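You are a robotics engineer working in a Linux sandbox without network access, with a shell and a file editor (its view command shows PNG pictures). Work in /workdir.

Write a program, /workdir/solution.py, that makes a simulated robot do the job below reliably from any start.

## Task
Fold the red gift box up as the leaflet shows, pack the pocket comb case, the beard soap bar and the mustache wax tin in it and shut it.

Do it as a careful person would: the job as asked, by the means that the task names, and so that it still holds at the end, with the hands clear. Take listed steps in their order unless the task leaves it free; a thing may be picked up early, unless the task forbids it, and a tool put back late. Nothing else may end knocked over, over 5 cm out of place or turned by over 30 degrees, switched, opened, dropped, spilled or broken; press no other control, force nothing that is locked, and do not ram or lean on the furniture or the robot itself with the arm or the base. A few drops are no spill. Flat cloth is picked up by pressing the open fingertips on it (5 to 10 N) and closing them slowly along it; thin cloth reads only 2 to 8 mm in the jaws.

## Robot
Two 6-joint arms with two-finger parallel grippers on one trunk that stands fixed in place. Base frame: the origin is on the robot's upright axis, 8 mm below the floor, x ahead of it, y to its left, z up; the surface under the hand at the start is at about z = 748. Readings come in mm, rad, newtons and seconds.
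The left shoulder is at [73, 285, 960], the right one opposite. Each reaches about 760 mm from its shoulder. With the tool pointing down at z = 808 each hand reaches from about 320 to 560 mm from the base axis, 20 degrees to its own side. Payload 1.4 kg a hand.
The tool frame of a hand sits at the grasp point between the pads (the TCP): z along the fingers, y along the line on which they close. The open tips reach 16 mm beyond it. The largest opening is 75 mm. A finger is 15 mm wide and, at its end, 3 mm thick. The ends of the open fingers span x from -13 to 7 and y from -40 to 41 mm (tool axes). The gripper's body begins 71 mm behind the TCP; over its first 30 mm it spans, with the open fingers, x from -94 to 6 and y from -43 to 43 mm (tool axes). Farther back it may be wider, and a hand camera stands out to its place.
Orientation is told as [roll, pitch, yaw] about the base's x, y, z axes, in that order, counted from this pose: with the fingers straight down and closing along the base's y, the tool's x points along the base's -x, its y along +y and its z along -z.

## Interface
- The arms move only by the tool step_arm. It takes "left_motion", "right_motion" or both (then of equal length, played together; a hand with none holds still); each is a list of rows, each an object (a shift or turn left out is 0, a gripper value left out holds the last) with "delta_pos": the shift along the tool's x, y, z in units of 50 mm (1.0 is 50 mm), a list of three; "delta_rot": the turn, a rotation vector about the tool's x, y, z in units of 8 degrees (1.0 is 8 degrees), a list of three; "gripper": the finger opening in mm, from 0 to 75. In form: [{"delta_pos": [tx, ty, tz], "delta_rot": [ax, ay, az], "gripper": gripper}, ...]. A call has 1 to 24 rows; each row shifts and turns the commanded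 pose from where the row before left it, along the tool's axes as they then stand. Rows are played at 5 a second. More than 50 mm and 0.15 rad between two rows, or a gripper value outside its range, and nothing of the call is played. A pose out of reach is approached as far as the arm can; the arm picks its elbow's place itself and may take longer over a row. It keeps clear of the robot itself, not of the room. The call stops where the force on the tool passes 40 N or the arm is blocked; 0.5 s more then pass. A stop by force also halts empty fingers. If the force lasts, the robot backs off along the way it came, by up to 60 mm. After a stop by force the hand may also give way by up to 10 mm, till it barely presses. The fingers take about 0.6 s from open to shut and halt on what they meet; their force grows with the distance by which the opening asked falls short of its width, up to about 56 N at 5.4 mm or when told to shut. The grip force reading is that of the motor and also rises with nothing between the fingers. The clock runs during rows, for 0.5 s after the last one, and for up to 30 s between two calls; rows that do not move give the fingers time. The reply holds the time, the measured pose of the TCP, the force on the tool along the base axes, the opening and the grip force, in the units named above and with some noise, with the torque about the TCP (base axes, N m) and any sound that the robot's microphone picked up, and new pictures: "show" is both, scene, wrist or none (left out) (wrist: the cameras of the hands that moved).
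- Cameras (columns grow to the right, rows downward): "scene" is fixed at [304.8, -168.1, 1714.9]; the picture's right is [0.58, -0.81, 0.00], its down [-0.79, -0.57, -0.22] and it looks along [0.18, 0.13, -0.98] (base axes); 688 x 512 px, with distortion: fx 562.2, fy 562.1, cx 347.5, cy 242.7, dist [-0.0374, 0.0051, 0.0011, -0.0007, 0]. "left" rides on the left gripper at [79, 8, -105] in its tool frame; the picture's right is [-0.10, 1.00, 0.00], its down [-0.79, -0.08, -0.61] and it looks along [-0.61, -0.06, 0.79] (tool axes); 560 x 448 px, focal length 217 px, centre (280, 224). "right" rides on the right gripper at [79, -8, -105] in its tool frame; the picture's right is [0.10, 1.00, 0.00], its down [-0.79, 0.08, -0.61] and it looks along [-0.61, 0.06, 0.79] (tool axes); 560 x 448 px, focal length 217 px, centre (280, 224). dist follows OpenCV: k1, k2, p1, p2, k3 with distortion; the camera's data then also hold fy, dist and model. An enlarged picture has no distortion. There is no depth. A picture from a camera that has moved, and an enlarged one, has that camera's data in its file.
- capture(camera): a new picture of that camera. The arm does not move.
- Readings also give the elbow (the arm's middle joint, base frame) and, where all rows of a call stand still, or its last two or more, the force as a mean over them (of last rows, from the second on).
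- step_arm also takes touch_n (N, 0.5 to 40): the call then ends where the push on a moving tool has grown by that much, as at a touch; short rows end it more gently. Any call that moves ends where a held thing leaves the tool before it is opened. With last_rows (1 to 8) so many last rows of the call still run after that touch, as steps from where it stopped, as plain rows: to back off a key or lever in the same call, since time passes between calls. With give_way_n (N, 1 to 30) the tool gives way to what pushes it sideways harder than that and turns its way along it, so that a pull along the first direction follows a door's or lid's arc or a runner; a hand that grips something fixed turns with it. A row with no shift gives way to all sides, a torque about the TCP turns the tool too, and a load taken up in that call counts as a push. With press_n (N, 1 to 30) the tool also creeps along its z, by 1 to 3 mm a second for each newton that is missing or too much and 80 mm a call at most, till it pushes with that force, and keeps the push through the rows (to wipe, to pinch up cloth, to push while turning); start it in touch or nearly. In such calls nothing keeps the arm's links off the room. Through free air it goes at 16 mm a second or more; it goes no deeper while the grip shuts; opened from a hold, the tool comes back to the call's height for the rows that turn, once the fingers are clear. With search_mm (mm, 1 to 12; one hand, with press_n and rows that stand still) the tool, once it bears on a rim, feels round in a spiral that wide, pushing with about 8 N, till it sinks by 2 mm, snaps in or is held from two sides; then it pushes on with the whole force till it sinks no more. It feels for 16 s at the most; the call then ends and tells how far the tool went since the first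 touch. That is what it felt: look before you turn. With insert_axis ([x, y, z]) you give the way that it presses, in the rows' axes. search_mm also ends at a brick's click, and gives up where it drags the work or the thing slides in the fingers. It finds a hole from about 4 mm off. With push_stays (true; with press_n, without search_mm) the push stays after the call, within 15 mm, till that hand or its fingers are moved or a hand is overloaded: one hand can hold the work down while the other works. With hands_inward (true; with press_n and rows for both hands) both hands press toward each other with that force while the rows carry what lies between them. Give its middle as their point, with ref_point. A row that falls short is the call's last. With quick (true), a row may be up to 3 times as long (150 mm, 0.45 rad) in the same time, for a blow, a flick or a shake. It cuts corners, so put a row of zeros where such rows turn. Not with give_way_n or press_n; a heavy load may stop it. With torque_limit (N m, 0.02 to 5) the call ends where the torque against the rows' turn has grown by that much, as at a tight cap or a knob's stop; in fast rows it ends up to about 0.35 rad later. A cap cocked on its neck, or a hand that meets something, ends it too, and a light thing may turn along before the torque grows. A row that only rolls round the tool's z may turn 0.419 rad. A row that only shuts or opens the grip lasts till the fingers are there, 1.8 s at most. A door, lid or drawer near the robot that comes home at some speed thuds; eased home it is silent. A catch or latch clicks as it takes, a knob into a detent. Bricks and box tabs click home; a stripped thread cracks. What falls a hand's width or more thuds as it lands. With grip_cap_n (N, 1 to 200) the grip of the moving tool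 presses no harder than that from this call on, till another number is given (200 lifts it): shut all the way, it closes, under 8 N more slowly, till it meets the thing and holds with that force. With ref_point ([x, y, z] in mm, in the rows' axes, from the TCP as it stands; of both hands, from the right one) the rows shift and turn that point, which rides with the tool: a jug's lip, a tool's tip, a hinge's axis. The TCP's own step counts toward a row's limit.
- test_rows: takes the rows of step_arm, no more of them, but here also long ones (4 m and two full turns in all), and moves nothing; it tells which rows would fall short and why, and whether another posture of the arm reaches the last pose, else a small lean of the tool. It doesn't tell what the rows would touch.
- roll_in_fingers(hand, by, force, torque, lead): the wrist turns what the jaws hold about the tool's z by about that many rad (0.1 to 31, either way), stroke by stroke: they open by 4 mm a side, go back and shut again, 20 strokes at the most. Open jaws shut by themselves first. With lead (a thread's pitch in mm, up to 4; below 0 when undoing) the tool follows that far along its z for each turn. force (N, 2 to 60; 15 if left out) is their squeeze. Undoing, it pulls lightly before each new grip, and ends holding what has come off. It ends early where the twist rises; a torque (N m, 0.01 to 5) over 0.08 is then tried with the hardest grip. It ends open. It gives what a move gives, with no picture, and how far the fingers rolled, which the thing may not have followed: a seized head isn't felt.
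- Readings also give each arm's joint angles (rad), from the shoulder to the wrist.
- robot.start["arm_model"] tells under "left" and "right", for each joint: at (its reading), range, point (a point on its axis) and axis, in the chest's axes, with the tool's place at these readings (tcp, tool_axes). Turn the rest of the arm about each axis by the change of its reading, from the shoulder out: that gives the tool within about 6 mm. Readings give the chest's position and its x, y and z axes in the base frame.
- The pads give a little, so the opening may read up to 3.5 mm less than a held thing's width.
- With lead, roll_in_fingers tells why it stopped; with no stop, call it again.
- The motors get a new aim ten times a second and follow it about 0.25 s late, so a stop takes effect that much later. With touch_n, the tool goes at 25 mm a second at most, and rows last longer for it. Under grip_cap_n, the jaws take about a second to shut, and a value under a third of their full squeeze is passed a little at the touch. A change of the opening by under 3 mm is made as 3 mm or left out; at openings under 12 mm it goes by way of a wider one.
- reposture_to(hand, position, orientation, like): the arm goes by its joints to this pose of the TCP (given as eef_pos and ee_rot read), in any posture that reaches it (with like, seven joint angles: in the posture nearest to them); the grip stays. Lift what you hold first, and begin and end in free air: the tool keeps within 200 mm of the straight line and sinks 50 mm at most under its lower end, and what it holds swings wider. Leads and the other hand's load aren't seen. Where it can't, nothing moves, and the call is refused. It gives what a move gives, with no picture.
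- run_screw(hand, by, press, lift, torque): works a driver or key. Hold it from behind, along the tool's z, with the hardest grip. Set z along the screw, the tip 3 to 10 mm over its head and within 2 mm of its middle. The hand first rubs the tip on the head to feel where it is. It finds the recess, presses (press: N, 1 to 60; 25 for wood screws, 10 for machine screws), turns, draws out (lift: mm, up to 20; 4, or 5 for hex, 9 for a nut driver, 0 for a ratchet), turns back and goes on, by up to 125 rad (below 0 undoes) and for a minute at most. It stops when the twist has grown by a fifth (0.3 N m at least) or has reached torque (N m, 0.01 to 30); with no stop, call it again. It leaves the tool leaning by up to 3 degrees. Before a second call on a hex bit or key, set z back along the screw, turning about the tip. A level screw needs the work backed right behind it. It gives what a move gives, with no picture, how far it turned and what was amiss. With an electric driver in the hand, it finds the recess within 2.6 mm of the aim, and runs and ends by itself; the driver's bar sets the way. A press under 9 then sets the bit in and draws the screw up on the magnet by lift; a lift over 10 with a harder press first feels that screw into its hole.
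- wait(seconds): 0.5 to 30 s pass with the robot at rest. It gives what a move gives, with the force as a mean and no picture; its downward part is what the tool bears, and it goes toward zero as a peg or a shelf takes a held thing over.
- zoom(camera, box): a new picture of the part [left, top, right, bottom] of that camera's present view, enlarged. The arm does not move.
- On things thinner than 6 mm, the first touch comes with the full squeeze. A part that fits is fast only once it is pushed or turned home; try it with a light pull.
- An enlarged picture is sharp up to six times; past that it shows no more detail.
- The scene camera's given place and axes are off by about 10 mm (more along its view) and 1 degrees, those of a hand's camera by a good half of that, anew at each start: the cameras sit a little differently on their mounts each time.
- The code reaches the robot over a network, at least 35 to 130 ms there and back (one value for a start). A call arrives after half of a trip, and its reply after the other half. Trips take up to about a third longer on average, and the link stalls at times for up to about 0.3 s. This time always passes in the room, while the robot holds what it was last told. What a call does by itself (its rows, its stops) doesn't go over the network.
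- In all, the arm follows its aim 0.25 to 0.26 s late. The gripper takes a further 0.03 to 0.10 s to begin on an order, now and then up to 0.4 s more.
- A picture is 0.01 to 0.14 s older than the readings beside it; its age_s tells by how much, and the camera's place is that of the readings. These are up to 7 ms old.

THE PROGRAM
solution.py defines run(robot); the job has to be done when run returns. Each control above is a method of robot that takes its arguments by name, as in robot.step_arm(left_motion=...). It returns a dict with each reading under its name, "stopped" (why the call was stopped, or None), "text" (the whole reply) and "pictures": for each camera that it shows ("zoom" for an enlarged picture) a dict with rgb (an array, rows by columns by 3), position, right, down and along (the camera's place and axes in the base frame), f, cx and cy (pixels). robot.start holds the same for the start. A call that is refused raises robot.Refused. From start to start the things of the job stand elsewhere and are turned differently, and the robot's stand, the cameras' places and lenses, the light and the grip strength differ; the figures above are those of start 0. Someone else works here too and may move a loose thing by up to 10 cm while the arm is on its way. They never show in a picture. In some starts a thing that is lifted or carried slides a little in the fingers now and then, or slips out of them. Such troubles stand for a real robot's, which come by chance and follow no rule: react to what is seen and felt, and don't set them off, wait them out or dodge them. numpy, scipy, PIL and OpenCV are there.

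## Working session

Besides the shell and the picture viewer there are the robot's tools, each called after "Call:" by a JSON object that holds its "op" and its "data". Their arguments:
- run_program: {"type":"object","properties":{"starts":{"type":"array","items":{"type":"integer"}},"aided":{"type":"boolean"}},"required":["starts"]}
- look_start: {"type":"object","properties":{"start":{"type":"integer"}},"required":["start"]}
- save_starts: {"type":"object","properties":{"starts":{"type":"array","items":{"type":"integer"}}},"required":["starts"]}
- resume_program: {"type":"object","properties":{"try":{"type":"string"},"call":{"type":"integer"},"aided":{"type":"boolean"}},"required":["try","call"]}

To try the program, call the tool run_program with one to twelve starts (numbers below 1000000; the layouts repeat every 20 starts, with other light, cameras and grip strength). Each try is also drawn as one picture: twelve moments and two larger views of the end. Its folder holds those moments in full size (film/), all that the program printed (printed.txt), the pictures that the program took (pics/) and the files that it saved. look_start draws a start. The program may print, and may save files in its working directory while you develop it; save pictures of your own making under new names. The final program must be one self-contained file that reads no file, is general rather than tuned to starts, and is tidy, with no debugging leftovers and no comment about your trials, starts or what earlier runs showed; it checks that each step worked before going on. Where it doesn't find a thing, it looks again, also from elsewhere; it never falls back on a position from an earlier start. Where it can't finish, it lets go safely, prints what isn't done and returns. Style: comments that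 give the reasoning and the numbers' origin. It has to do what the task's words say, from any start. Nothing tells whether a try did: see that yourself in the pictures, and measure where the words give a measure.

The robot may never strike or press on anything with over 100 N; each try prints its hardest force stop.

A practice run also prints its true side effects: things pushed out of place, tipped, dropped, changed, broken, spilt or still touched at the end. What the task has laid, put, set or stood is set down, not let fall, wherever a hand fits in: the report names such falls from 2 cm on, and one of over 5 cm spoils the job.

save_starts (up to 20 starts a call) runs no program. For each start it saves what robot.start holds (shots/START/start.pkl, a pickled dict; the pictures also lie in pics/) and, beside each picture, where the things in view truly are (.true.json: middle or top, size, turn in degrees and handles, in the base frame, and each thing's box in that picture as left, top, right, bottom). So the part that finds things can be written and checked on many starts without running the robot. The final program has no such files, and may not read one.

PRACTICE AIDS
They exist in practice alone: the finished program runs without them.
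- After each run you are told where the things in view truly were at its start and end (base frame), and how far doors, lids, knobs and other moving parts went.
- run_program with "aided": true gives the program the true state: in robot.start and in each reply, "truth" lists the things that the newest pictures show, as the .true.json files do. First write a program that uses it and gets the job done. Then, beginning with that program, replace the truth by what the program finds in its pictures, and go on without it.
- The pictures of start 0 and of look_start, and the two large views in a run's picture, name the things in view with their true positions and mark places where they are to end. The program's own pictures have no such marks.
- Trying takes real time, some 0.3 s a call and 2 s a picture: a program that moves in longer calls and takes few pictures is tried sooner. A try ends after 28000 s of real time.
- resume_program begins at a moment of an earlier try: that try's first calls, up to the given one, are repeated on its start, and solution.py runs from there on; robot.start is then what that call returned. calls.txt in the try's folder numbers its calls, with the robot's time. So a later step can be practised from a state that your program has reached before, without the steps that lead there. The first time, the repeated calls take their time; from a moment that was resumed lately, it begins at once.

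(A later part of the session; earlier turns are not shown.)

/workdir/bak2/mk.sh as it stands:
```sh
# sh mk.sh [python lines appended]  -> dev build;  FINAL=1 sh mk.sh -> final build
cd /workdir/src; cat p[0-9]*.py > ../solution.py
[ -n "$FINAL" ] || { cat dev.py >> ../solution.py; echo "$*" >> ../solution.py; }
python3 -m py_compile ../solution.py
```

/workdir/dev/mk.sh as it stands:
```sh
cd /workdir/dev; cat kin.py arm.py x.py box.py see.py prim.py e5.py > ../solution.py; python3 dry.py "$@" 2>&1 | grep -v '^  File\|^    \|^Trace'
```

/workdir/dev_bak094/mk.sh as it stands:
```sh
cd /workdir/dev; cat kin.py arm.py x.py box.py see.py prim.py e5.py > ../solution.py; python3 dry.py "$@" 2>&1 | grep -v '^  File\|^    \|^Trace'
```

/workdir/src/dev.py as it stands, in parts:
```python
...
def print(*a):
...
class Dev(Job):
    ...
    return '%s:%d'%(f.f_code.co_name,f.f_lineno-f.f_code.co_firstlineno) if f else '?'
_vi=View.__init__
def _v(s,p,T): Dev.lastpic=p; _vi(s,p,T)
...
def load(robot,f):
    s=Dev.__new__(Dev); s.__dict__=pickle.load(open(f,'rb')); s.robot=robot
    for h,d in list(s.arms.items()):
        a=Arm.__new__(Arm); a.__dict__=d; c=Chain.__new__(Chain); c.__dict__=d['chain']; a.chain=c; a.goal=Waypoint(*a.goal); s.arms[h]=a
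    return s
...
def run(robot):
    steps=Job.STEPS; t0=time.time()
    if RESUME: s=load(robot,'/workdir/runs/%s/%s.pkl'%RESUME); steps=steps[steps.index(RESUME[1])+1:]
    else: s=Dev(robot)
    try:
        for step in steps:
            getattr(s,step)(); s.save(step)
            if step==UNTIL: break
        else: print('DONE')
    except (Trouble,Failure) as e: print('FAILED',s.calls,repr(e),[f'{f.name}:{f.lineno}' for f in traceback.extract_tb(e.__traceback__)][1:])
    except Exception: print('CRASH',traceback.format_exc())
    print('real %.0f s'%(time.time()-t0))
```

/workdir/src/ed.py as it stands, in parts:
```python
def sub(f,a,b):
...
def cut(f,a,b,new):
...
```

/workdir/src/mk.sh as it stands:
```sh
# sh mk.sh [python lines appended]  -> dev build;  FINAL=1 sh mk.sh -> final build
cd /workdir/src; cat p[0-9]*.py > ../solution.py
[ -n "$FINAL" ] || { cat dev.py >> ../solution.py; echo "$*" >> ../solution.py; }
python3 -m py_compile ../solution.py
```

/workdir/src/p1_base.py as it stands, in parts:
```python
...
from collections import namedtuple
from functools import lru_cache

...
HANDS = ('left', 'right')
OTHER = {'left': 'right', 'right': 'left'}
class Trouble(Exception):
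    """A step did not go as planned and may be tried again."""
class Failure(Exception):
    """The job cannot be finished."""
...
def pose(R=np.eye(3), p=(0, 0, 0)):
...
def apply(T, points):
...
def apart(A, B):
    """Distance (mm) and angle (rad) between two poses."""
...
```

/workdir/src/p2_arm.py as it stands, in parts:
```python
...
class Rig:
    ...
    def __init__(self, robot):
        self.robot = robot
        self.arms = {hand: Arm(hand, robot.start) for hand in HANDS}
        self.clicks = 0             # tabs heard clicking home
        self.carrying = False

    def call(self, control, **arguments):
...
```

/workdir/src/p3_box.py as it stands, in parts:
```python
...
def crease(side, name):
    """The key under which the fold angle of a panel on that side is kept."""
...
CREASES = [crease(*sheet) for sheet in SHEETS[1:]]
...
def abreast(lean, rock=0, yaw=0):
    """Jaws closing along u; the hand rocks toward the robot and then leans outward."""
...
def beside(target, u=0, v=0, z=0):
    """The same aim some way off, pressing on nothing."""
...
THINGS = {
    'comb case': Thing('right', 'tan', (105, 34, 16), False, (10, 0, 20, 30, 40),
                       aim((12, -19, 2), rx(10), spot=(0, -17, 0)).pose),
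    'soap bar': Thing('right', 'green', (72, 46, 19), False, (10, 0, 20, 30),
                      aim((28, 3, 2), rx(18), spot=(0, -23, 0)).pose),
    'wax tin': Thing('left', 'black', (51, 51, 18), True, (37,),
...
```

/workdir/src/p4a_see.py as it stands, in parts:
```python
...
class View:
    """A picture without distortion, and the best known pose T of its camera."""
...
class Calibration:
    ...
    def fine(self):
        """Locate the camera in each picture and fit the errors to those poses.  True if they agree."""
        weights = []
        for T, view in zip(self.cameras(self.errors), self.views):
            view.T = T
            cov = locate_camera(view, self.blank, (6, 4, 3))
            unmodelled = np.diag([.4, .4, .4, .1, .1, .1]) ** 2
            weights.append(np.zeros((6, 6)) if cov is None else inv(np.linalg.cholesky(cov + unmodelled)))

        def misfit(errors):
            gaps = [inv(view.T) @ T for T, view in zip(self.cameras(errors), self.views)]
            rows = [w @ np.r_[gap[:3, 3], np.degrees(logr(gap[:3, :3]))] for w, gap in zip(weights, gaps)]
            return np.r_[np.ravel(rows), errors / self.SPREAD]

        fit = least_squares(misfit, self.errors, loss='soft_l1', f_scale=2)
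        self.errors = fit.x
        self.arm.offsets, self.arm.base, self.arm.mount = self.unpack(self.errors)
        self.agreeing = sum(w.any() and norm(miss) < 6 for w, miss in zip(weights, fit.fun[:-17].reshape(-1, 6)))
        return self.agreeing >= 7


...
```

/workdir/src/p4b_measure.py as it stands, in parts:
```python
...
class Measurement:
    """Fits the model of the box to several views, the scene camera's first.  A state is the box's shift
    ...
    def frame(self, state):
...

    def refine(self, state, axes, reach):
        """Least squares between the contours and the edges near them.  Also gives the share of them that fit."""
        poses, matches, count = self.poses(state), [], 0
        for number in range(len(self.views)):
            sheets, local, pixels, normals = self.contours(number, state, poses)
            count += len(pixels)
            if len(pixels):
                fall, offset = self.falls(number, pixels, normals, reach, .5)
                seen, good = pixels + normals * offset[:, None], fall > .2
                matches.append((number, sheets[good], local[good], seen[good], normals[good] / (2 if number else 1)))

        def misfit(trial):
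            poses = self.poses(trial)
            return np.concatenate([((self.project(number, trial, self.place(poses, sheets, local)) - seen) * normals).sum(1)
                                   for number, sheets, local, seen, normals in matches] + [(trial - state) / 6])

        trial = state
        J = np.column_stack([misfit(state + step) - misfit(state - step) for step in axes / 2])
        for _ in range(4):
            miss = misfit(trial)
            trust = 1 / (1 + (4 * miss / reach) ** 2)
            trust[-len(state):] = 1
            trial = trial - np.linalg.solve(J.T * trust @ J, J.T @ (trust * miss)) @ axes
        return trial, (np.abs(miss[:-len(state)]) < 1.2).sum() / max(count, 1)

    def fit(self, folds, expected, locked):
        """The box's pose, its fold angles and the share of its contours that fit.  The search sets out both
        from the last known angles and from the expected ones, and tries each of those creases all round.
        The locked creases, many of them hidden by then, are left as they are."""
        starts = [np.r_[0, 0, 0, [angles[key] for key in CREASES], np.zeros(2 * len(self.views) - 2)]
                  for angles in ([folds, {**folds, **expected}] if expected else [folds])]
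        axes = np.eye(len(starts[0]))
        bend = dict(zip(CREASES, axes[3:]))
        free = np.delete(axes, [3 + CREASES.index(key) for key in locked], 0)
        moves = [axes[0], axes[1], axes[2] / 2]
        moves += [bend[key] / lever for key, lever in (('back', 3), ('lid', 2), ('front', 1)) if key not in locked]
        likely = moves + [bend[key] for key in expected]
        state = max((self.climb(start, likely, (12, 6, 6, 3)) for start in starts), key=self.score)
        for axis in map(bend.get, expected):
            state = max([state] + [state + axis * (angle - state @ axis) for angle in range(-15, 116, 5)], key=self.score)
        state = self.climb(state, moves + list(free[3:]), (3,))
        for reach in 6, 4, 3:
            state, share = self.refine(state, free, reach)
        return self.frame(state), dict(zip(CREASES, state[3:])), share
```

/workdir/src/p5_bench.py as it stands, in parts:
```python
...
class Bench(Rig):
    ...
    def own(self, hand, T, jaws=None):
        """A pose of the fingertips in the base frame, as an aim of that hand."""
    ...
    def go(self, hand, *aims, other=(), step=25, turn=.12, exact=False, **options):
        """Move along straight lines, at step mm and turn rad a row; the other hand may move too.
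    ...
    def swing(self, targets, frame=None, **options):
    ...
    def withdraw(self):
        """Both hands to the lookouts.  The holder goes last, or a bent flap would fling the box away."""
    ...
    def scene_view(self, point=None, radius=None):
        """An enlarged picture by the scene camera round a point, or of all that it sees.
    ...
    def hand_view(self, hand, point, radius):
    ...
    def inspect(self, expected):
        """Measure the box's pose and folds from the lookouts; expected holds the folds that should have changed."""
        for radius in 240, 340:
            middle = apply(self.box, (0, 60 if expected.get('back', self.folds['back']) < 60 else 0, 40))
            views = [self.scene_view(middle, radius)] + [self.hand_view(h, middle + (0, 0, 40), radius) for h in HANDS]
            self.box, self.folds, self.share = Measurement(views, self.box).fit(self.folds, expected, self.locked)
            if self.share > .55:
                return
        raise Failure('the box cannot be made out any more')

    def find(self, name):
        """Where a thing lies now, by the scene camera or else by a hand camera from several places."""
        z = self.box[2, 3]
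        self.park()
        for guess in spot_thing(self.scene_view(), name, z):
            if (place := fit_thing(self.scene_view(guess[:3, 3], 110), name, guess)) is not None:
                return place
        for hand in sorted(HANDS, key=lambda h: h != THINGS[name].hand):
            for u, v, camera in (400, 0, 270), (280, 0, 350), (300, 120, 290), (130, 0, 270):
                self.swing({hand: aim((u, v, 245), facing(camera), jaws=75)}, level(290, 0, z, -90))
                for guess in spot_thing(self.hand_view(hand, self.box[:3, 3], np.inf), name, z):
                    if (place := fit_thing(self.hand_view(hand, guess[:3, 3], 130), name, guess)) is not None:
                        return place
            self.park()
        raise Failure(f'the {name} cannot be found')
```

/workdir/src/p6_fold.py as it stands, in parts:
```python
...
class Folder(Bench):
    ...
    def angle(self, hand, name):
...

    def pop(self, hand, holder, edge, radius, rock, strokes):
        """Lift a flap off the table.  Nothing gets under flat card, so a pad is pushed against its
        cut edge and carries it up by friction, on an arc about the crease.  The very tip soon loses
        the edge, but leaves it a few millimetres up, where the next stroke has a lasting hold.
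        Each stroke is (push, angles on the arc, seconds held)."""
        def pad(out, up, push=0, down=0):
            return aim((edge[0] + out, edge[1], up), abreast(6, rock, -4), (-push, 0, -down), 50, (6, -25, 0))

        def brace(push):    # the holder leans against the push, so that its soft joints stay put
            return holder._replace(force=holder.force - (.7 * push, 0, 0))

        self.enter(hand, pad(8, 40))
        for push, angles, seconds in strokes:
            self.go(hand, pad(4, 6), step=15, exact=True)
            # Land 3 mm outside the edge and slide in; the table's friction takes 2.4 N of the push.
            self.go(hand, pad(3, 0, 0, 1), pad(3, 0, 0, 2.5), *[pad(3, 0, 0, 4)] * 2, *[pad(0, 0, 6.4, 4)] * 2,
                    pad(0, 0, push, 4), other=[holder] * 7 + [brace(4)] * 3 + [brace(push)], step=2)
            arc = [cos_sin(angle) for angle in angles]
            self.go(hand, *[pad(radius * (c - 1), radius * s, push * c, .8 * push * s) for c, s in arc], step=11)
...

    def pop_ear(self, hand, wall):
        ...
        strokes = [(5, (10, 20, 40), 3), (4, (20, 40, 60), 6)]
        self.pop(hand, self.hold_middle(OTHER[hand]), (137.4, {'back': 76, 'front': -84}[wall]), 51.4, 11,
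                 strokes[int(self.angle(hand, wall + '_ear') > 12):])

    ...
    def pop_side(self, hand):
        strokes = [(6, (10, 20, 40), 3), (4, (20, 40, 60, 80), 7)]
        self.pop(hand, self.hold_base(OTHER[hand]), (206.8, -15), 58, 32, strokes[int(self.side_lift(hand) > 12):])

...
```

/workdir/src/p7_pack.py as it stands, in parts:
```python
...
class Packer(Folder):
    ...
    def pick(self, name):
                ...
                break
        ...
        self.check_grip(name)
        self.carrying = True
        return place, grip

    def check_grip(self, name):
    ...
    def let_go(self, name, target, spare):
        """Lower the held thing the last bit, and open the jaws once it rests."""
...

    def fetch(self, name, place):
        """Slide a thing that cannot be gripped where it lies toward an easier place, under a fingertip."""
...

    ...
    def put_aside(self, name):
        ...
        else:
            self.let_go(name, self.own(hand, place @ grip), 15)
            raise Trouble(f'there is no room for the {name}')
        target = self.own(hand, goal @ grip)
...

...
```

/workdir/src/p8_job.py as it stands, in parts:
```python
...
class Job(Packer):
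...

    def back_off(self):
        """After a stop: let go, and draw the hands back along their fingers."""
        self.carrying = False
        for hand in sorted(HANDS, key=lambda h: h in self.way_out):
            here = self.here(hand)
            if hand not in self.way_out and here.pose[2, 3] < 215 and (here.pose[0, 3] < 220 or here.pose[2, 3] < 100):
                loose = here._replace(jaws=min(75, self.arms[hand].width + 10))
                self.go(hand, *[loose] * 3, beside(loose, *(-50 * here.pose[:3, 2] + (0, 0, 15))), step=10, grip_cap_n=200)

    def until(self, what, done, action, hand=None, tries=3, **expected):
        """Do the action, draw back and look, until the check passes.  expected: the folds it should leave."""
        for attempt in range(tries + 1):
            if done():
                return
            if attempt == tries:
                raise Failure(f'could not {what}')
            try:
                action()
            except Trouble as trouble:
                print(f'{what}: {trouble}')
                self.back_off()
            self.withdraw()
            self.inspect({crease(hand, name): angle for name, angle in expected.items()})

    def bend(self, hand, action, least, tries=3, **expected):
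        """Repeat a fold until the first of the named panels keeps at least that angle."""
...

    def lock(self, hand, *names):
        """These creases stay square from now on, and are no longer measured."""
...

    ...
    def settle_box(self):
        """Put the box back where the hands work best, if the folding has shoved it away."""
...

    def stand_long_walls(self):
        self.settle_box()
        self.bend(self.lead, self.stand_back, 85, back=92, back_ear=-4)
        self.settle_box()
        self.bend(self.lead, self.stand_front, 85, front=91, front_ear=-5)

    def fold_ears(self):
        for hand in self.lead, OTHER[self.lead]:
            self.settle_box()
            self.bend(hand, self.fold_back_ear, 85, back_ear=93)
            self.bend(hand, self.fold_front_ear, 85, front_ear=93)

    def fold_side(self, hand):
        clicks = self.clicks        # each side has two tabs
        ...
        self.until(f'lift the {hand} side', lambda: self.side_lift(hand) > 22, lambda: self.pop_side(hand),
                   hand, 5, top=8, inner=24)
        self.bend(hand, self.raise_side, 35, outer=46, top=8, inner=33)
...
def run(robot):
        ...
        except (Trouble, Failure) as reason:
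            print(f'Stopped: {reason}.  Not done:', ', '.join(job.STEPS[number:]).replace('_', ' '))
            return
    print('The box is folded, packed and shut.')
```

```bash
cd /workdir/src; cp -r ../src ../bak3; cat > e.py <<'E'
from ed import *
f='p6_fold.py'
sub(f,"def pop(self, hand, holder, edge, radius, rock, strokes):","def pop(self, hand, holder, edge, radius, strokes):")
sub(f,"abreast(6, rock, -4)","abreast(6, 11, -4)")
sub(f,"[wall]), 51.4, 11,\n","[wall]), 51.4,\n")
sub(f,"(206.8, -15), 58, 32, strokes","(206.8, -13), 58, strokes")
sub(f,"strokes = [(6, (10, 20, 40), 3), (4, (20, 40, 60, 80), 7)]","strokes = [(7, (10, 20, 40), 3), (4, (20, 40, 60, 80), 7)]")

f='p2_arm.py'
sub(f,"        self.carrying = False\n","        self.carrying = None        # the held thing's name, and the aim at which it was picked up\n")
f='p7_pack.py'
sub(f,"        self.carrying = True\n","        self.carrying = name, at\n")
sub(f,"        self.carrying = False\n","        self.carrying = None\n")
sub(f,'''            self.let_go(name, self.own(hand, place @ grip), 15)
            raise Trouble(f'there is no room''','''            raise Trouble(f'there is no room''')
sub(f,'''    def fetch(self, name, place):''','''    def put_back(self):
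        """Return the thing that is still held to where it was picked up."""
        (name, at), self.carrying = self.carrying, None
        hand = THINGS[name].hand
        self.check_grip(name)
        here = self.here(hand)
        if apart(here.pose, at.pose)[0] > 10:
            self.go(hand, beside(here, z=max(0, 85 - here.pose[2, 3])), step=10)
            self.swing({hand: beside(at, z=78)})
            self.go(hand, beside(at, z=10), step=10, exact=True)
        self.let_go(name, at, 15)

    def fetch(self, name, place):''')

f='p4b_measure.py'
sub(f,'''    def refine(self, state, axes, reach):''','''    def state(self, folds):
        return np.r_[0, 0, 0, [folds[key] for key in CREASES], np.zeros(2 * len(self.views) - 2)]

    def search(self, folds):
        """Find a box that has been moved far, by trying it at every place and turn round about."""
        state, shifts = self.state(folds), range(-120, 121, 15)
        trials = (np.r_[u, v, turn, state[3:]] for u in shifts for v in shifts for turn in range(-36, 37, 12))
        self.box = self.frame(max(trials, key=self.score))

    def refine(self, state, axes, reach):''')
cut(f,"        starts = [np.r_[0, 0, 0, [angles","        axes = np.eye(len(starts[0]))","        starts = [self.state(folds)] + [self.state({**folds, **expected})] * bool(expected)\n")

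f='p5_bench.py'
cut(f,"        for radius in 240, 340:","    def find(self, name):",'''        middle = apply(self.box, (0, 60 if expected.get('back', self.folds['back']) < 60 else 0, 40))
        for radius in 240, 340:
            views = [self.scene_view(middle, radius)] + [self.hand_view(h, middle + (0, 0, 40), radius) for h in HANDS]
            measurement = Measurement(views, self.box)
            if radius > 240:
                measurement.search(self.folds)
            box, folds, share = measurement.fit(self.folds, expected, self.locked)
            if share > .55:
                self.box, self.folds = box, folds
                return
        raise Failure('the box cannot be made out any more')

''')
f='p4a_see.py'
sub(f,'''        self.agreeing = sum(w.any() and norm(miss) < 6 for w, miss in zip(weights, fit.fun[:-17].reshape(-1, 6)))
        return self.agreeing >= 7''','''        return sum(w.any() and norm(miss) < 6 for w, miss in zip(weights, fit.fun[:-17].reshape(-1, 6))) >= 7''')

f='p8_job.py'
cut(f,"    def back_off(self):","    def until(",'''    def back_off(self):
        """After a stop: set down what is held, loosen the jaws and draw the hands back along their fingers."""
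        if self.carrying:
            with suppress(Trouble):
                self.put_back()
        for hand in HANDS:
            here = self.here(hand)
            u, _, z = here.pose[:3, 3]
            if hand in self.way_out or z > 215 or (u > 220 and z > 100):
                continue
            loose = here._replace(jaws=min(75, self.arms[hand].width + 10))
            for way in -50 * here.pose[:3, 2] + (0, 0, 15), (10, 0, 40), (40, 0, 10):
                with suppress(Trouble):
                    self.go(hand, *[loose] * 3, beside(loose, *way), step=10, grip_cap_n=200)
                    break

    def get_clear(self):
        for _ in range(3):
            with suppress(Trouble):
                return self.withdraw()
            self.back_off()
        raise Failure('the hands cannot get clear of the box')

''')
sub(f,'''                self.back_off()
            self.withdraw()
''','''                self.back_off()
            self.get_clear()
''')
cut(f,"    def bend(self","    def lock(",'''    def bend(self, hand, action, least, tries=3, settle=False, **expected):
        """Repeat a fold until the first of the named panels keeps at least that angle."""
        def attempt():
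            if settle:
                self.settle_box()
            action(hand)

        name = next(iter(expected))
        self.until(f'fold the {crease(hand, name)}', lambda: self.angle(hand, name) >= least, attempt,
                   hand, tries, **expected)

''')
cut(f,"    def stand_long_walls(self):","    def fold_side(",'''    def stand_long_walls(self):
        self.bend(self.lead, self.stand_back, 85, settle=True, back=92, back_ear=-4)
        self.bend(self.lead, self.stand_front, 85, settle=True, front=91, front_ear=-5)

    def fold_ears(self):
        for hand in self.lead, OTHER[self.lead]:
            self.bend(hand, self.fold_back_ear, 85, settle=True, back_ear=93)
            self.bend(hand, self.fold_front_ear, 85, settle=True, front_ear=93)

''')
sub(f,"hand, 5, top=8","hand, 8, top=8")
sub(f,'''.replace('_', ' '))
            return''','''.replace('_', ' '))
            with suppress(Failure):
                job.back_off()
                job.get_clear()
            return''')
sub('p1_base.py',"from functools","from contextlib import suppress\nfrom functools")
f='dev.py'
sub(f,"_vi=View.__init__","""_mf=Measurement.fit
def _m(s,*a): r=_mf(s,*a); Dev.share=r[2]; return r
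Measurement.fit=_m
_vi=View.__init__""")
sub(f,"    s=Dev.__new__(Dev); s.__dict__=pickle.load(open(f,'rb')); s.robot=robot","    s=Dev.__new__(Dev); s.__dict__=pickle.load(open(f,'rb')); s.robot=robot; s.__dict__.pop('share',0)")
sub(f,"for f in traceback.extract_tb(e.__traceback__)][1:])\n","""for f in traceback.extract_tb(e.__traceback__)][1:])
""")
sub(f,"    print('real %.0f s'","""    with suppress(Failure): s.back_off(); s.get_clear()
    print('real %.0f s'""")
E
python3 e.py; grep -n agreeing *.py; export OMP_NUM_THREADS=1; time python3 sim.py "range(20)" 0
```

```text
e.py:58:sub(f,'''        self.agreeing = sum(w.any() and norm(miss) < 6 for w, miss in zip(weights, fit.fun[:-17].reshape(-1, 6)))
e.py:59:        return self.agreeing >= 7''','''        return sum(w.any() and norm(miss) < 6 for w, miss in zip(weights, fit.fun[:-17].reshape(-1, 6))) >= 7''')
0 r PcfetchPcPw.D.D..D...D... 
1 r Pw.D.D.....D..D. 
2 r Pc.D.D..D...D... 
3 r PcPwPsfetchPs.DDDDD.D.D....... 
4 r PwPcPs.D.D...D....D. 
5 r PwPcPs.D.D..D....D.. 
6 r Pc.DD.D..D...fetch..D. 
7 r PsPcPw.D.D.D.D..D.... 
8 r PwCARD-LEAF.D.D.....fetch... 
9 r PcPs.DD.D.....D..D. 
10 r PsPc.D.D....D.... 
11 l PsPcPw.DD.D.....D... 
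12 r PwPcPs.D.D..D.....D. 
13 l PsPc.D.D....D..D.. 
14 l PsPw.DD.D........ 
15 r PsPwfetchPwPc.DDD.D..D....D.. 
16 r PsPw.DD.D....D.... 
17 r Pc.D.D..D..D..D.D. 
18 r PwPcPs.D.D....D...D. 
19 r PsPw.DD.D.....D... 
real	2m40.681s
user	4m41.626s
sys	0m0.226s
```

```bash
cd /workdir/src; sh mk.sh
```

```text
(no output)
```

Call:
{"op": "run_program", "data": {"starts": [20,21,25,27,28,30,31,33,34,36], "aided": true}}

```text
start 20: the program ran to its end; ended at 588 s after 296 calls; force stops 0; side effects: none; picture: runs/111_start20/film.png
truly, at the start (base frame, mm): red gift box middle [396.0, -114.0, 738.0], turned -63.0 degrees; pocket comb case middle [626.0, -272.0, 745.0], turned -112.0 degrees; red gift box inside top [400.0, -112.0, 739.0], turned -63.0 degrees; beard soap bar middle [349.0, -385.0, 747.0], turned 56.0 degrees; mustache wax tin middle [573.0, 156.0, 746.0], turned 122.0 degrees; red gift box left inner wall middle [316.0, 47.0, 738.0], turned to 0.0 degrees (shut 90.0, open 0.0); red gift box left wall top middle [330.0, 19.0, 738.0], turned to 0.0 degrees (shut 90.0, open 0.0); red gift box left front ear middle [272.0, -52.0, 738.0], turned to -0.0 degrees (shut 90.0, open 0.0); red gift box left outer wall middle [344.0, -9.0, 738.0], turned to -0.0 degrees (shut 90.0, open 0.0); red gift box right front ear middle [371.0, -250.0, 738.0], turned to -0.0 degrees (shut 90.0, open 0.0); red gift box front wall middle [320.0, -152.0, 738.0], turned to 0.0 degrees (shut 90.0, open 0.0); red gift box left back ear middle [421.0, 22.0, 738.0], turned to 0.0 degrees (shut 90.0, open 0.0); red gift box right outer wall middle [448.0, -219.0, 738.0], turned to -0.0 degrees (shut 90.0, open 0.0); red gift box right wall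 top middle [462.0, -247.0, 738.0], turned to 0.0 degrees (shut 90.0, open 0.0); red gift box right inner wall middle [476.0, -274.0, 738.0], turned to 0.0 degrees (shut 90.0, open 0.0); red gift box back wall middle [472.0, -76.0, 738.0], turned to -0.0 degrees (shut 90.0, open 0.0)
truly, at the end (base frame, mm): red gift box middle [396.0, -114.0, 738.0], turned -63.0 degrees; pocket comb case middle [482.0, -380.0, 745.0], turned -144.0 degrees; red gift box inside top [400.0, -112.0, 739.0], turned -63.0 degrees; beard soap bar middle [349.0, -385.0, 747.0], turned 56.0 degrees; mustache wax tin middle [571.0, 156.0, 746.0], turned 122.0 degrees; red gift box right front ear middle [371.0, -250.0, 738.0], turned to -0.0 degrees (shut 90.0, open 0.0); red gift box front wall middle [320.0, -152.0, 738.0], turned to 0.0 degrees (shut 90.0, open 0.0); red gift box right outer wall middle [448.0, -219.0, 738.0], turned to -0.0 degrees (shut 90.0, open 0.0); red gift box right wall top middle [462.0, -247.0, 738.0], turned to 0.0 degrees (shut 90.0, open 0.0); red gift box right inner wall middle [476.0, -274.0, 738.0], turned to 0.0 degrees (shut 90.0, open 0.0); red gift box left inner wall middle [316.0, 47.0, 738.0], turned to 0.0 degrees (shut 90.0, open 0.0); red gift box right back ear middle [520.0, -175.0, 738.0], turned to 0.0 degrees (shut 90.0, open 0.0); red gift box left front ear middle [272.0, -52.0, 738.0], turned to -0.0 degrees (shut 90.0, open 0.0); red gift box left wall top middle [330.0, 19.0, 738.0], turned to 0.0 degrees (shut 90.0, open 0.0); red gift box back wall middle [472.0, -76.0, 738.0], turned to -0.0 degrees (shut 90.0, open 0.0); red gift box left back ear middle [421.0, 22.0, 738.0], turned to 0.0 degrees (shut 90.0, open 0.0)
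truly, parts that move: red gift box left inner wall turns from 90 (shut) to 0 (open) degrees: 0 at the start, 0 to 0 on the way, 0 at the end; red gift box left wall top turns from 90 (shut) to 0 (open) degrees: 0 at the start, 0 to 0 on the way, 0 at the end; red gift box left front ear turns from 90 (shut) to 0 (open) degrees: -0 at the start, -0 to -0 on the way, -0 at the end; red gift box left outer wall turns from 90 (shut) to 0 (open) degrees: -0 at the start, -0 to -0 on the way, -0 at the end; red gift box right front ear turns from 90 (shut) to 0 (open) degrees: -0 at the start, -0 to -0 on the way, -0 at the end; red gift box front wall turns from 90 (shut) to 0 (open) degrees: 0 at the start, 0 to 0 on the way, 0 at the end; red gift box left back ear turns from 90 (shut) to 0 (open) degrees: 0 at the start, 0 to 0 on the way, 0 at the end; red gift box right outer wall turns from 90 (shut) to 0 (open) degrees: -0 at the start, -0 to -0 on the way, -0 at the end

start 21: the program ran to its end; ended at 487 s after 239 calls; force stops 0; side effects: none; picture: runs/111_start21/film.png
truly, at the start (base frame, mm): red gift box middle [290.0, -95.0, 749.0], turned -98.0 degrees; pocket comb case middle [489.0, -337.0, 756.0], turned -169.0 degrees; red gift box inside top [294.0, -96.0, 750.0], turned -98.0 degrees; beard soap bar middle [489.0, -420.0, 757.0], turned 154.0 degrees; mustache wax tin middle [392.0, 210.0, 757.0], turned 49.0 degrees; red gift box left outer wall middle [307.0, 21.0, 749.0], turned to -0.0 degrees (shut 90.0, open 0.0); red gift box left front ear middle [223.0, 26.0, 749.0], turned to -0.0 degrees (shut 90.0, open 0.0); red gift box left wall top middle [311.0, 52.0, 749.0], turned to 0.0 degrees (shut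 90.0, open 0.0); red gift box left inner wall middle [315.0, 83.0, 749.0], turned to 0.0 degrees (shut 90.0, open 0.0); red gift box front wall middle [206.0, -84.0, 749.0], turned to 0.0 degrees (shut 90.0, open 0.0); red gift box left back ear middle [388.0, 2.0, 749.0], turned to 0.0 degrees (shut 90.0, open 0.0); red gift box back wall middle [374.0, -107.0, 749.0], turned to -0.0 degrees (shut 90.0, open 0.0); red gift box left lid wing middle [473.0, -18.0, 749.0], turned to 0.0 degrees (shut 90.0, open 0.0); red gift box right front ear middle [192.0, -193.0, 749.0], turned to -0.0 degrees (shut 90.0, open 0.0); red gift box right outer wall middle [274.0, -212.0, 749.0], turned to -0.0 degrees (shut 90.0, open 0.0); red gift box lid middle [457.0, -119.0, 749.0], turned to -0.0 degrees (shut 90.0, open 0.0)
truly, at the end (base frame, mm): red gift box middle [290.0, -95.0, 749.0], turned -98.0 degrees; pocket comb case middle [489.0, -337.0, 756.0], turned -169.0 degrees; red gift box inside top [294.0, -96.0, 750.0], turned -98.0 degrees; beard soap bar middle [489.0, -420.0, 757.0], turned 154.0 degrees; mustache wax tin middle [401.0, 210.0, 757.0], turned 46.0 degrees; red gift box right inner wall middle [265.0, -273.0, 749.0], turned to 0.0 degrees (shut 90.0, open 0.0); red gift box right wall top middle [269.0, -243.0, 749.0], turned to 0.0 degrees (shut 90.0, open 0.0); red gift box right back ear middle [357.0, -216.0, 749.0], turned to 0.0 degrees (shut 90.0, open 0.0); red gift box right outer wall middle [274.0, -212.0, 749.0], turned to -0.0 degrees (shut 90.0, open 0.0); red gift box right lid wing middle [445.0, -220.0, 749.0], turned to 0.0 degrees (shut 90.0, open 0.0); red gift box right front ear middle [192.0, -193.0, 749.0], turned to -0.0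 degrees (shut 90.0, open 0.0); red gift box back wall middle [374.0, -107.0, 749.0], turned to -0.0 degrees (shut 90.0, open 0.0); red gift box left inner wall middle [315.0, 83.0, 749.0], turned to 0.0 degrees (shut 90.0, open 0.0); red gift box lid middle [457.0, -119.0, 749.0], turned to -0.0 degrees (shut 90.0, open 0.0); red gift box front wall middle [206.0, -84.0, 749.0], turned to 0.0 degrees (shut 90.0, open 0.0); red gift box left wall top middle [311.0, 52.0, 749.0], turned to 0.0 degrees (shut 90.0, open 0.0)
truly, parts that move: red gift box left outer wall turns from 90 (shut) to 0 (open) degrees: -0 at the start, -0 to -0 on the way, -0 at the end; red gift box left front ear turns from 90 (shut) to 0 (open) degrees: -0 at the start, -0 to -0 on the way, -0 at the end; red gift box left wall top turns from 90 (shut) to 0 (open) degrees: 0 at the start, 0 to 0 on the way, 0 at the end; red gift box left inner wall turns from 90 (shut) to 0 (open) degrees: 0 at the start, 0 to 0 on the way, 0 at the end; red gift box front wall turns from 90 (shut) to 0 (open) degrees: 0 at the start, 0 to 0 on the way, 0 at the end; red gift box left back ear turns from 90 (shut) to 0 (open) degrees: 0 at the start, 0 to 0 on the way, 0 at the end; red gift box back wall turns from 90 (shut) to 0 (open) degrees: -0 at the start, -0 to -0 on the way, -0 at the end; red gift box left lid wing turns from 90 (shut) to 0 (open) degrees: 0 at the start, 0 to 0 on the way, 0 at the end

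start 25: the program ran to its end; ended at 1583 s after 962 calls; force stops 1, the hardest at 40 N; side effects: none; picture: runs/111_start25/film.png
truly, at the start (base frame, mm): red gift box middle [305.0, -30.0, 733.0], turned -110.0 degrees; pocket comb case middle [344.0, -309.0, 740.0], turned -39.0 degrees; red gift box inside top [309.0, -31.0, 734.0], turned -110.0 degrees; beard soap bar middle [491.0, -230.0, 741.0], turned -38.0 degrees; mustache wax tin middle [349.0, 317.0, 741.0], turned 9.0 degrees; red gift box left front ear middle [264.0, 102.0, 733.0], turned to -0.0 degrees (shut 90.0, open 0.0); red gift box left outer wall middle [345.0, 81.0, 733.0], turned to -0.0 degrees (shut 90.0, open 0.0); red gift box front wall middle [226.0, -2.0, 733.0], turned to 0.0 degrees (shut 90.0, open 0.0); red gift box left wall top middle [355.0, 110.0, 733.0], turned to 0.0 degrees (shut 90.0, open 0.0); red gift box left inner wall middle [366.0, 139.0, 733.0], turned to 0.0 degrees (shut 90.0, open 0.0); red gift box right wall top middle [255.0, -170.0, 733.0], turned to 0.0 degrees (shut 90.0, open 0.0); red gift box right inner wall middle [245.0, -199.0, 733.0], turned to 0.0 degrees (shut 90.0, open 0.0); red gift box right outer wall middle [266.0, -141.0, 733.0], turned to -0.0 degrees (shut 90.0, open 0.0); red gift box right back ear middle [347.0, -162.0, 733.0], turned to 0.0 degrees (shut 90.0, open 0.0); red gift box left back ear middle [421.0, 46.0, 733.0], turned to 0.0 degrees (shut 90.0, open 0.0); red gift box right front ear middle [190.0, -106.0, 733.0], turned to -0.0 degrees (shut 90.0, open 0.0)
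truly, at the end (base frame, mm): red gift box middle [425.0, 15.0, 733.0], turned -72.0 degrees; pocket comb case middle [415.0, -368.0, 740.0], turned -9.0 degrees; red gift box inside top [429.0, 17.0, 734.0], turned -72.0 degrees; beard soap bar middle [394.0, -449.0, 741.0], turned -8.0 degrees; mustache wax tin middle [407.0, 349.0, 741.0], turned 9.0 degrees; red gift box left lid wing middle [454.0, 131.0, 847.0], turned to 0.0 degrees (shut 90.0, open 0.0); red gift box left wall top middle [399.0, 98.0, 790.0], turned to 94.2 degrees (shut 90.0, open 0.0); red gift box left outer wall middle [398.0, 100.0, 762.0], turned to 89.5 degrees (shut 90.0, open 0.0); red gift box left front ear middle [368.0, 88.0, 761.0], turned to 89.5 degrees (shut 90.0, open 0.0); red gift box left inner wall middle [400.0, 95.0, 762.0], turned to 85.1 degrees (shut 90.0, open 0.0); red gift box left back ear middle [430.0, 107.0, 761.0], turned to 89.5 degrees (shut 90.0, open 0.0); red gift box right inner wall middle [470.0, -124.0, 774.0], turned to 75.0 degrees (shut 90.0, open 0.0); red gift box right front ear middle [420.0, -75.0, 761.0], turned to 92.7 degrees (shut 90.0, open 0.0); red gift box right wall top middle [470.0, -125.0, 745.0], turned to 10.9 degrees (shut 90.0, open 0.0); red gift box tuck flap middle [490.0, 36.0, 926.0], turned to -0.0 degrees (shut 90.0, open 0.0); red gift box lid middle [485.0, 34.0, 845.0], turned to -1.1 degrees (shut 90.0, open 0.0)
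truly, parts that move: red gift box left front ear turns from 90 (shut) to 0 (open) degrees: -0 at the start, -27.5 to 155.8 on the way, 89.5 at the end; red gift box left outer wall turns from 90 (shut) to 0 (open) degrees: -0 at the start, -0 to 90.5 on the way, 89.5 at the end; red gift box front wall turns from 90 (shut) to 0 (open) degrees: 0 at the start, 0 to 152.8 on the way, 88.3 at the end; red gift box left wall top turns from 90 (shut) to 0 (open) degrees: 0 at the start, -1.3 to 95.5 on the way, 94.2 at the end; red gift box left inner wall turns from 90 (shut) to 0 (open) degrees: 0 at the start, 0 to 111.2 on the way, 85.1 at the end; red gift box right wall top turns from 90 (shut) to 0 (open) degrees: 0 at the start, -1 to 22.7 on the way, 10.9 at the end; red gift box right inner wall turns from 90 (shut) to 0 (open) degrees: 0 at the start, 0 to 126.3 on the way, 75 at the end; red gift box right outer wall turns from 90 (shut) to 0 (open) degrees: -0 at the start, -1.4 to 16.8 on the way, 11 at the end

start 27: the program ran to its end; ended at 1393 s after 792 calls; force stops 0; side effects: none; picture: runs/111_start27/film.png
truly, at the start (base frame, mm): red gift box middle [339.0, 69.0, 736.0], turned -112.0 degrees; pocket comb case middle [513.0, -251.0, 743.0], turned -8.0 degrees; red gift box inside top [342.0, 67.0, 737.0], turned -112.0 degrees; beard soap bar middle [342.0, -277.0, 744.0], turned -62.0 degrees; mustache wax tin middle [469.0, 218.0, 745.0], turned -138.0 degrees; red gift box right inner wall middle [270.0, -98.0, 736.0], turned to -0.0 degrees (shut 90.0, open 0.0); red gift box right back ear middle [374.0, -65.0, 736.0], turned to 0.0 degrees (shut 90.0, open 0.0); red gift box right wall top middle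 [282.0, -69.0, 736.0], turned to -0.0 degrees (shut 90.0, open 0.0); red gift box front wall middle [260.0, 101.0, 736.0], turned to -0.0 degrees (shut 90.0, open 0.0); red gift box right lid wing middle [458.0, -90.0, 736.0], turned to 0.0 degrees (shut 90.0, open 0.0); red gift box right outer wall middle [294.0, -40.0, 736.0], turned to -0.0 degrees (shut 90.0, open 0.0); red gift box left front ear middle [304.0, 203.0, 736.0], turned to -0.0 degrees (shut 90.0, open 0.0); red gift box left outer wall middle [383.0, 177.0, 736.0], turned to -0.0 degrees (shut 90.0, open 0.0); red gift box left wall top middle [395.0, 206.0, 736.0], turned to 0.0 degrees (shut 90.0, open 0.0); red gift box back wall middle [417.0, 36.0, 736.0], turned to 0.0 degrees (shut 90.0, open 0.0); red gift box left back ear middle [458.0, 139.0, 736.0], turned to 0.0 degrees (shut 90.0, open 0.0)
truly, at the end (base frame, mm): red gift box middle [405.0, 11.0, 736.0], turned -81.0 degrees; pocket comb case middle [522.0, -390.0, 743.0], turned -68.0 degrees; red gift box inside top [409.0, 12.0, 737.0], turned -81.0 degrees; beard soap bar middle [420.0, -367.0, 744.0], turned -63.0 degrees; mustache wax tin middle [424.0, 357.0, 744.0], turned -108.0 degrees; red gift box left lid wing middle [447.0, 121.0, 850.0], turned to 0.0 degrees (shut 90.0, open 0.0); red gift box left wall top middle [391.0, 97.0, 794.0], turned to 87.2 degrees (shut 90.0, open 0.0); red gift box right inner wall middle [433.0, -165.0, 743.0], turned to 7.8 degrees (shut 90.0, open 0.0); red gift box left front ear middle [359.0, 91.0, 764.0], turned to 89.5 degrees (shut 90.0, open 0.0); red gift box left outer wall middle [391.0, 99.0, 765.0], turned to 89.5 degrees (shut 90.0, open 0.0); red gift box left inner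 wall middle [392.0, 94.0, 766.0], turned to 92.1 degrees (shut 90.0, open 0.0); red gift box left back ear middle [423.0, 101.0, 764.0], turned to 89.5 degrees (shut 90.0, open 0.0); red gift box right wall top middle [429.0, -136.0, 736.0], turned to 5.1 degrees (shut 90.0, open 0.0); red gift box right front ear middle [386.0, -77.0, 764.0], turned to 93.7 degrees (shut 90.0, open 0.0); red gift box right lid wing middle [480.0, -80.0, 850.0], turned to -1.4 degrees (shut 90.0, open 0.0); red gift box right outer wall middle [424.0, -105.0, 736.0], turned to 0.0 degrees (shut 90.0, open 0.0)
truly, parts that move: red gift box right inner wall turns from 90 (shut) to 0 (open) degrees: -0 at the start, -0 to 22.4 on the way, 7.8 at the end; red gift box right back ear turns from 90 (shut) to 0 (open) degrees: 0 at the start, -30.7 to 156 on the way, 92.2 at the end; red gift box right wall top turns from 90 (shut) to 0 (open) degrees: -0 at the start, -1.2 to 17.3 on the way, 5.1 at the end; red gift box front wall turns from 90 (shut) to 0 (open) degrees: -0 at the start, -0 to 153.3 on the way, 87.5 at the end; red gift box right lid wing turns from 90 (shut) to 0 (open) degrees: 0 at the start, -2.5 to 0 on the way, -1.4 at the end; red gift box right outer wall turns from 90 (shut) to 0 (open) degrees: -0 at the start, -0.6 to 11.6 on the way, 0 at the end; red gift box left front ear turns from 90 (shut) to 0 (open) degrees: -0 at the start, -28.8 to 155.6 on the way, 89.5 at the end; red gift box left outer wall turns from 90 (shut) to 0 (open) degrees: -0 at the start, -0 to 90.6 on the way, 89.5 at the end

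start 28: the program ran to its end; ended at 1009 s after 564 calls; force stops 1, the hardest at 40 N; side effects: gift box right inner is still touched; gift box left side is still touched; gift box left inner is still touched; picture: runs/111_start28/film.png
truly, at the start (base frame, mm): red gift box middle [429.0, -61.0, 736.0], turned -110.0 degrees; pocket comb case middle [557.0, -470.0, 743.0], turned -111.0 degrees; red gift box inside top [433.0, -62.0, 737.0], turned -110.0 degrees; beard soap bar middle [263.0, -482.0, 745.0], turned 108.0 degrees; mustache wax tin middle [470.0, 219.0, 744.0], turned 149.0 degrees; red gift box right inner wall middle [369.0, -230.0, 736.0], turned to 0.0 degrees (shut 90.0, open 0.0); red gift box right wall top middle [379.0, -201.0, 736.0], turned to 0.0 degrees (shut 90.0, open 0.0); red gift box right front ear middle [313.0, -137.0, 736.0], turned to -0.0 degrees (shut 90.0, open 0.0); red gift box right outer wall middle [390.0, -172.0, 736.0], turned to -0.0 degrees (shut 90.0, open 0.0); red gift box right back ear middle [470.0, -193.0, 736.0], turned to 0.0 degrees (shut 90.0, open 0.0); red gift box left inner wall middle [489.0, 108.0, 736.0], turned to 0.0 degrees (shut 90.0, open 0.0); red gift box front wall middle [349.0, -33.0, 736.0], turned to 0.0 degrees (shut 90.0, open 0.0); red gift box right lid wing middle [555.0, -214.0, 736.0], turned to 0.0 degrees (shut 90.0, open 0.0); red gift box left front ear middle [387.0, 71.0, 736.0], turned to -0.0 degrees (shut 90.0, open 0.0); red gift box left wall top middle [479.0, 79.0, 736.0], turned to 0.0 degrees (shut 90.0, open 0.0); red gift box back wall middle [509.0, -90.0, 736.0], turned to -0.0 degrees (shut 90.0, open 0.0)
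truly, at the end (base frame, mm): red gift box middle [249.0, 222.0, 915.0], turned -160.0 degrees; pocket comb case middle [557.0, -470.0, 743.0], turned -111.0 degrees; red gift box inside top [250.0, 218.0, 918.0], turned -160.0 degrees; beard soap bar middle [263.0, -482.0, 745.0], turned 108.0 degrees; mustache wax tin middle [426.0, 354.0, 744.0], turned 179.0 degrees; red gift box left outer wall middle [329.0, 262.0, 939.0], turned to 90.4 degrees (shut 90.0, open 0.0); red gift box left inner wall middle [325.0, 262.0, 942.0], turned to 123.5 degrees (shut 90.0, open 0.0); red gift box left front ear middle [316.0, 290.0, 927.0], turned to 89.8 degrees (shut 90.0, open 0.0); red gift box left wall top middle [324.0, 272.0, 967.0], turned to 56.2 degrees (shut 90.0, open 0.0); red gift box front wall middle [227.0, 282.0, 921.0], turned to 87.0 degrees (shut 90.0, open 0.0); red gift box back wall middle [266.0, 180.0, 964.0], turned to 82.8 degrees (shut 90.0, open 0.0); red gift box left lid wing middle [357.0, 236.0, 1043.0], turned to 0.0 degrees (shut 90.0, open 0.0); red gift box lid middle [261.0, 201.0, 1045.0], turned to 0.0 degrees (shut 90.0, open 0.0); red gift box right front ear middle [155.0, 231.0, 933.0], turned to 91.6 degrees (shut 90.0, open 0.0); red gift box right back ear middle [179.0, 173.0, 959.0], turned to 96.1 degrees (shut 90.0, open 0.0); red gift box right outer wall middle [144.0, 178.0, 905.0], turned to -32.0 degrees (shut 90.0, open 0.0)
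truly, parts that move: red gift box right inner wall turns from 90 (shut) to 0 (open) degrees: 0 at the start, 0 to 20.6 on the way, 20.6 at the end; red gift box right wall top turns from 90 (shut) to 0 (open) degrees: 0 at the start, -2.5 to 8.7 on the way, 8.7 at the end; red gift box right front ear turns from 90 (shut) to 0 (open) degrees: -0 at the start, -36.5 to 155.6 on the way, 91.6 at the end; red gift box right outer wall turns from 90 (shut) to 0 (open) degrees: -0 at the start, -32 to -0 on the way, -32 at the end; red gift box right back ear turns from 90 (shut) to 0 (open) degrees: 0 at the start, -31.4 to 162.9 on the way, 96.1 at the end; red gift box left inner wall turns from 90 (shut) to 0 (open) degrees: 0 at the start, 0 to 123.5 on the way, 123.5 at the end; red gift box front wall turns from 90 (shut) to 0 (open) degrees: 0 at the start, 0 to 154.7 on the way, 87 at the end; red gift box right lid wing turns from 90 (shut) to 0 (open) degrees: 0 at the start, 0 to 0.8 on the way, 0.8 at the end

start 30: the program ran to its end; ended at 583 s after 287 calls; force stops 0; side effects: none; picture: runs/111_start30/film.png
truly, at the start (base frame, mm): red gift box middle [346.0, 60.0, 735.0], turned -110.0 degrees; pocket comb case middle [451.0, -203.0, 742.0], turned -157.0 degrees; red gift box inside top [350.0, 59.0, 736.0], turned -110.0 degrees; beard soap bar middle [345.0, -346.0, 743.0], turned -72.0 degrees; mustache wax tin middle [405.0, 336.0, 743.0], turned -1.0 degrees; red gift box right inner wall middle [285.0, -108.0, 735.0], turned to 0.0 degrees (shut 90.0, open 0.0); red gift box right wall top middle [295.0, -79.0, 735.0], turned to 0.0 degrees (shut 90.0, open 0.0); red gift box right outer wall middle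 [306.0, -50.0, 735.0], turned to -0.0 degrees (shut 90.0, open 0.0); red gift box right back ear middle [387.0, -72.0, 735.0], turned to 0.0 degrees (shut 90.0, open 0.0); red gift box right front ear middle [230.0, -15.0, 735.0], turned to -0.0 degrees (shut 90.0, open 0.0); red gift box front wall middle [267.0, 89.0, 735.0], turned to 0.0 degrees (shut 90.0, open 0.0); red gift box right lid wing middle [472.0, -94.0, 735.0], turned to 0.0 degrees (shut 90.0, open 0.0); red gift box left front ear middle [306.0, 193.0, 735.0], turned to -0.0 degrees (shut 90.0, open 0.0); red gift box left outer wall middle [387.0, 171.0, 735.0], turned to -0.0 degrees (shut 90.0, open 0.0); red gift box left wall top middle [398.0, 200.0, 735.0], turned to 0.0 degrees (shut 90.0, open 0.0); red gift box back wall middle [426.0, 31.0, 735.0], turned to -0.0 degrees (shut 90.0, open 0.0)
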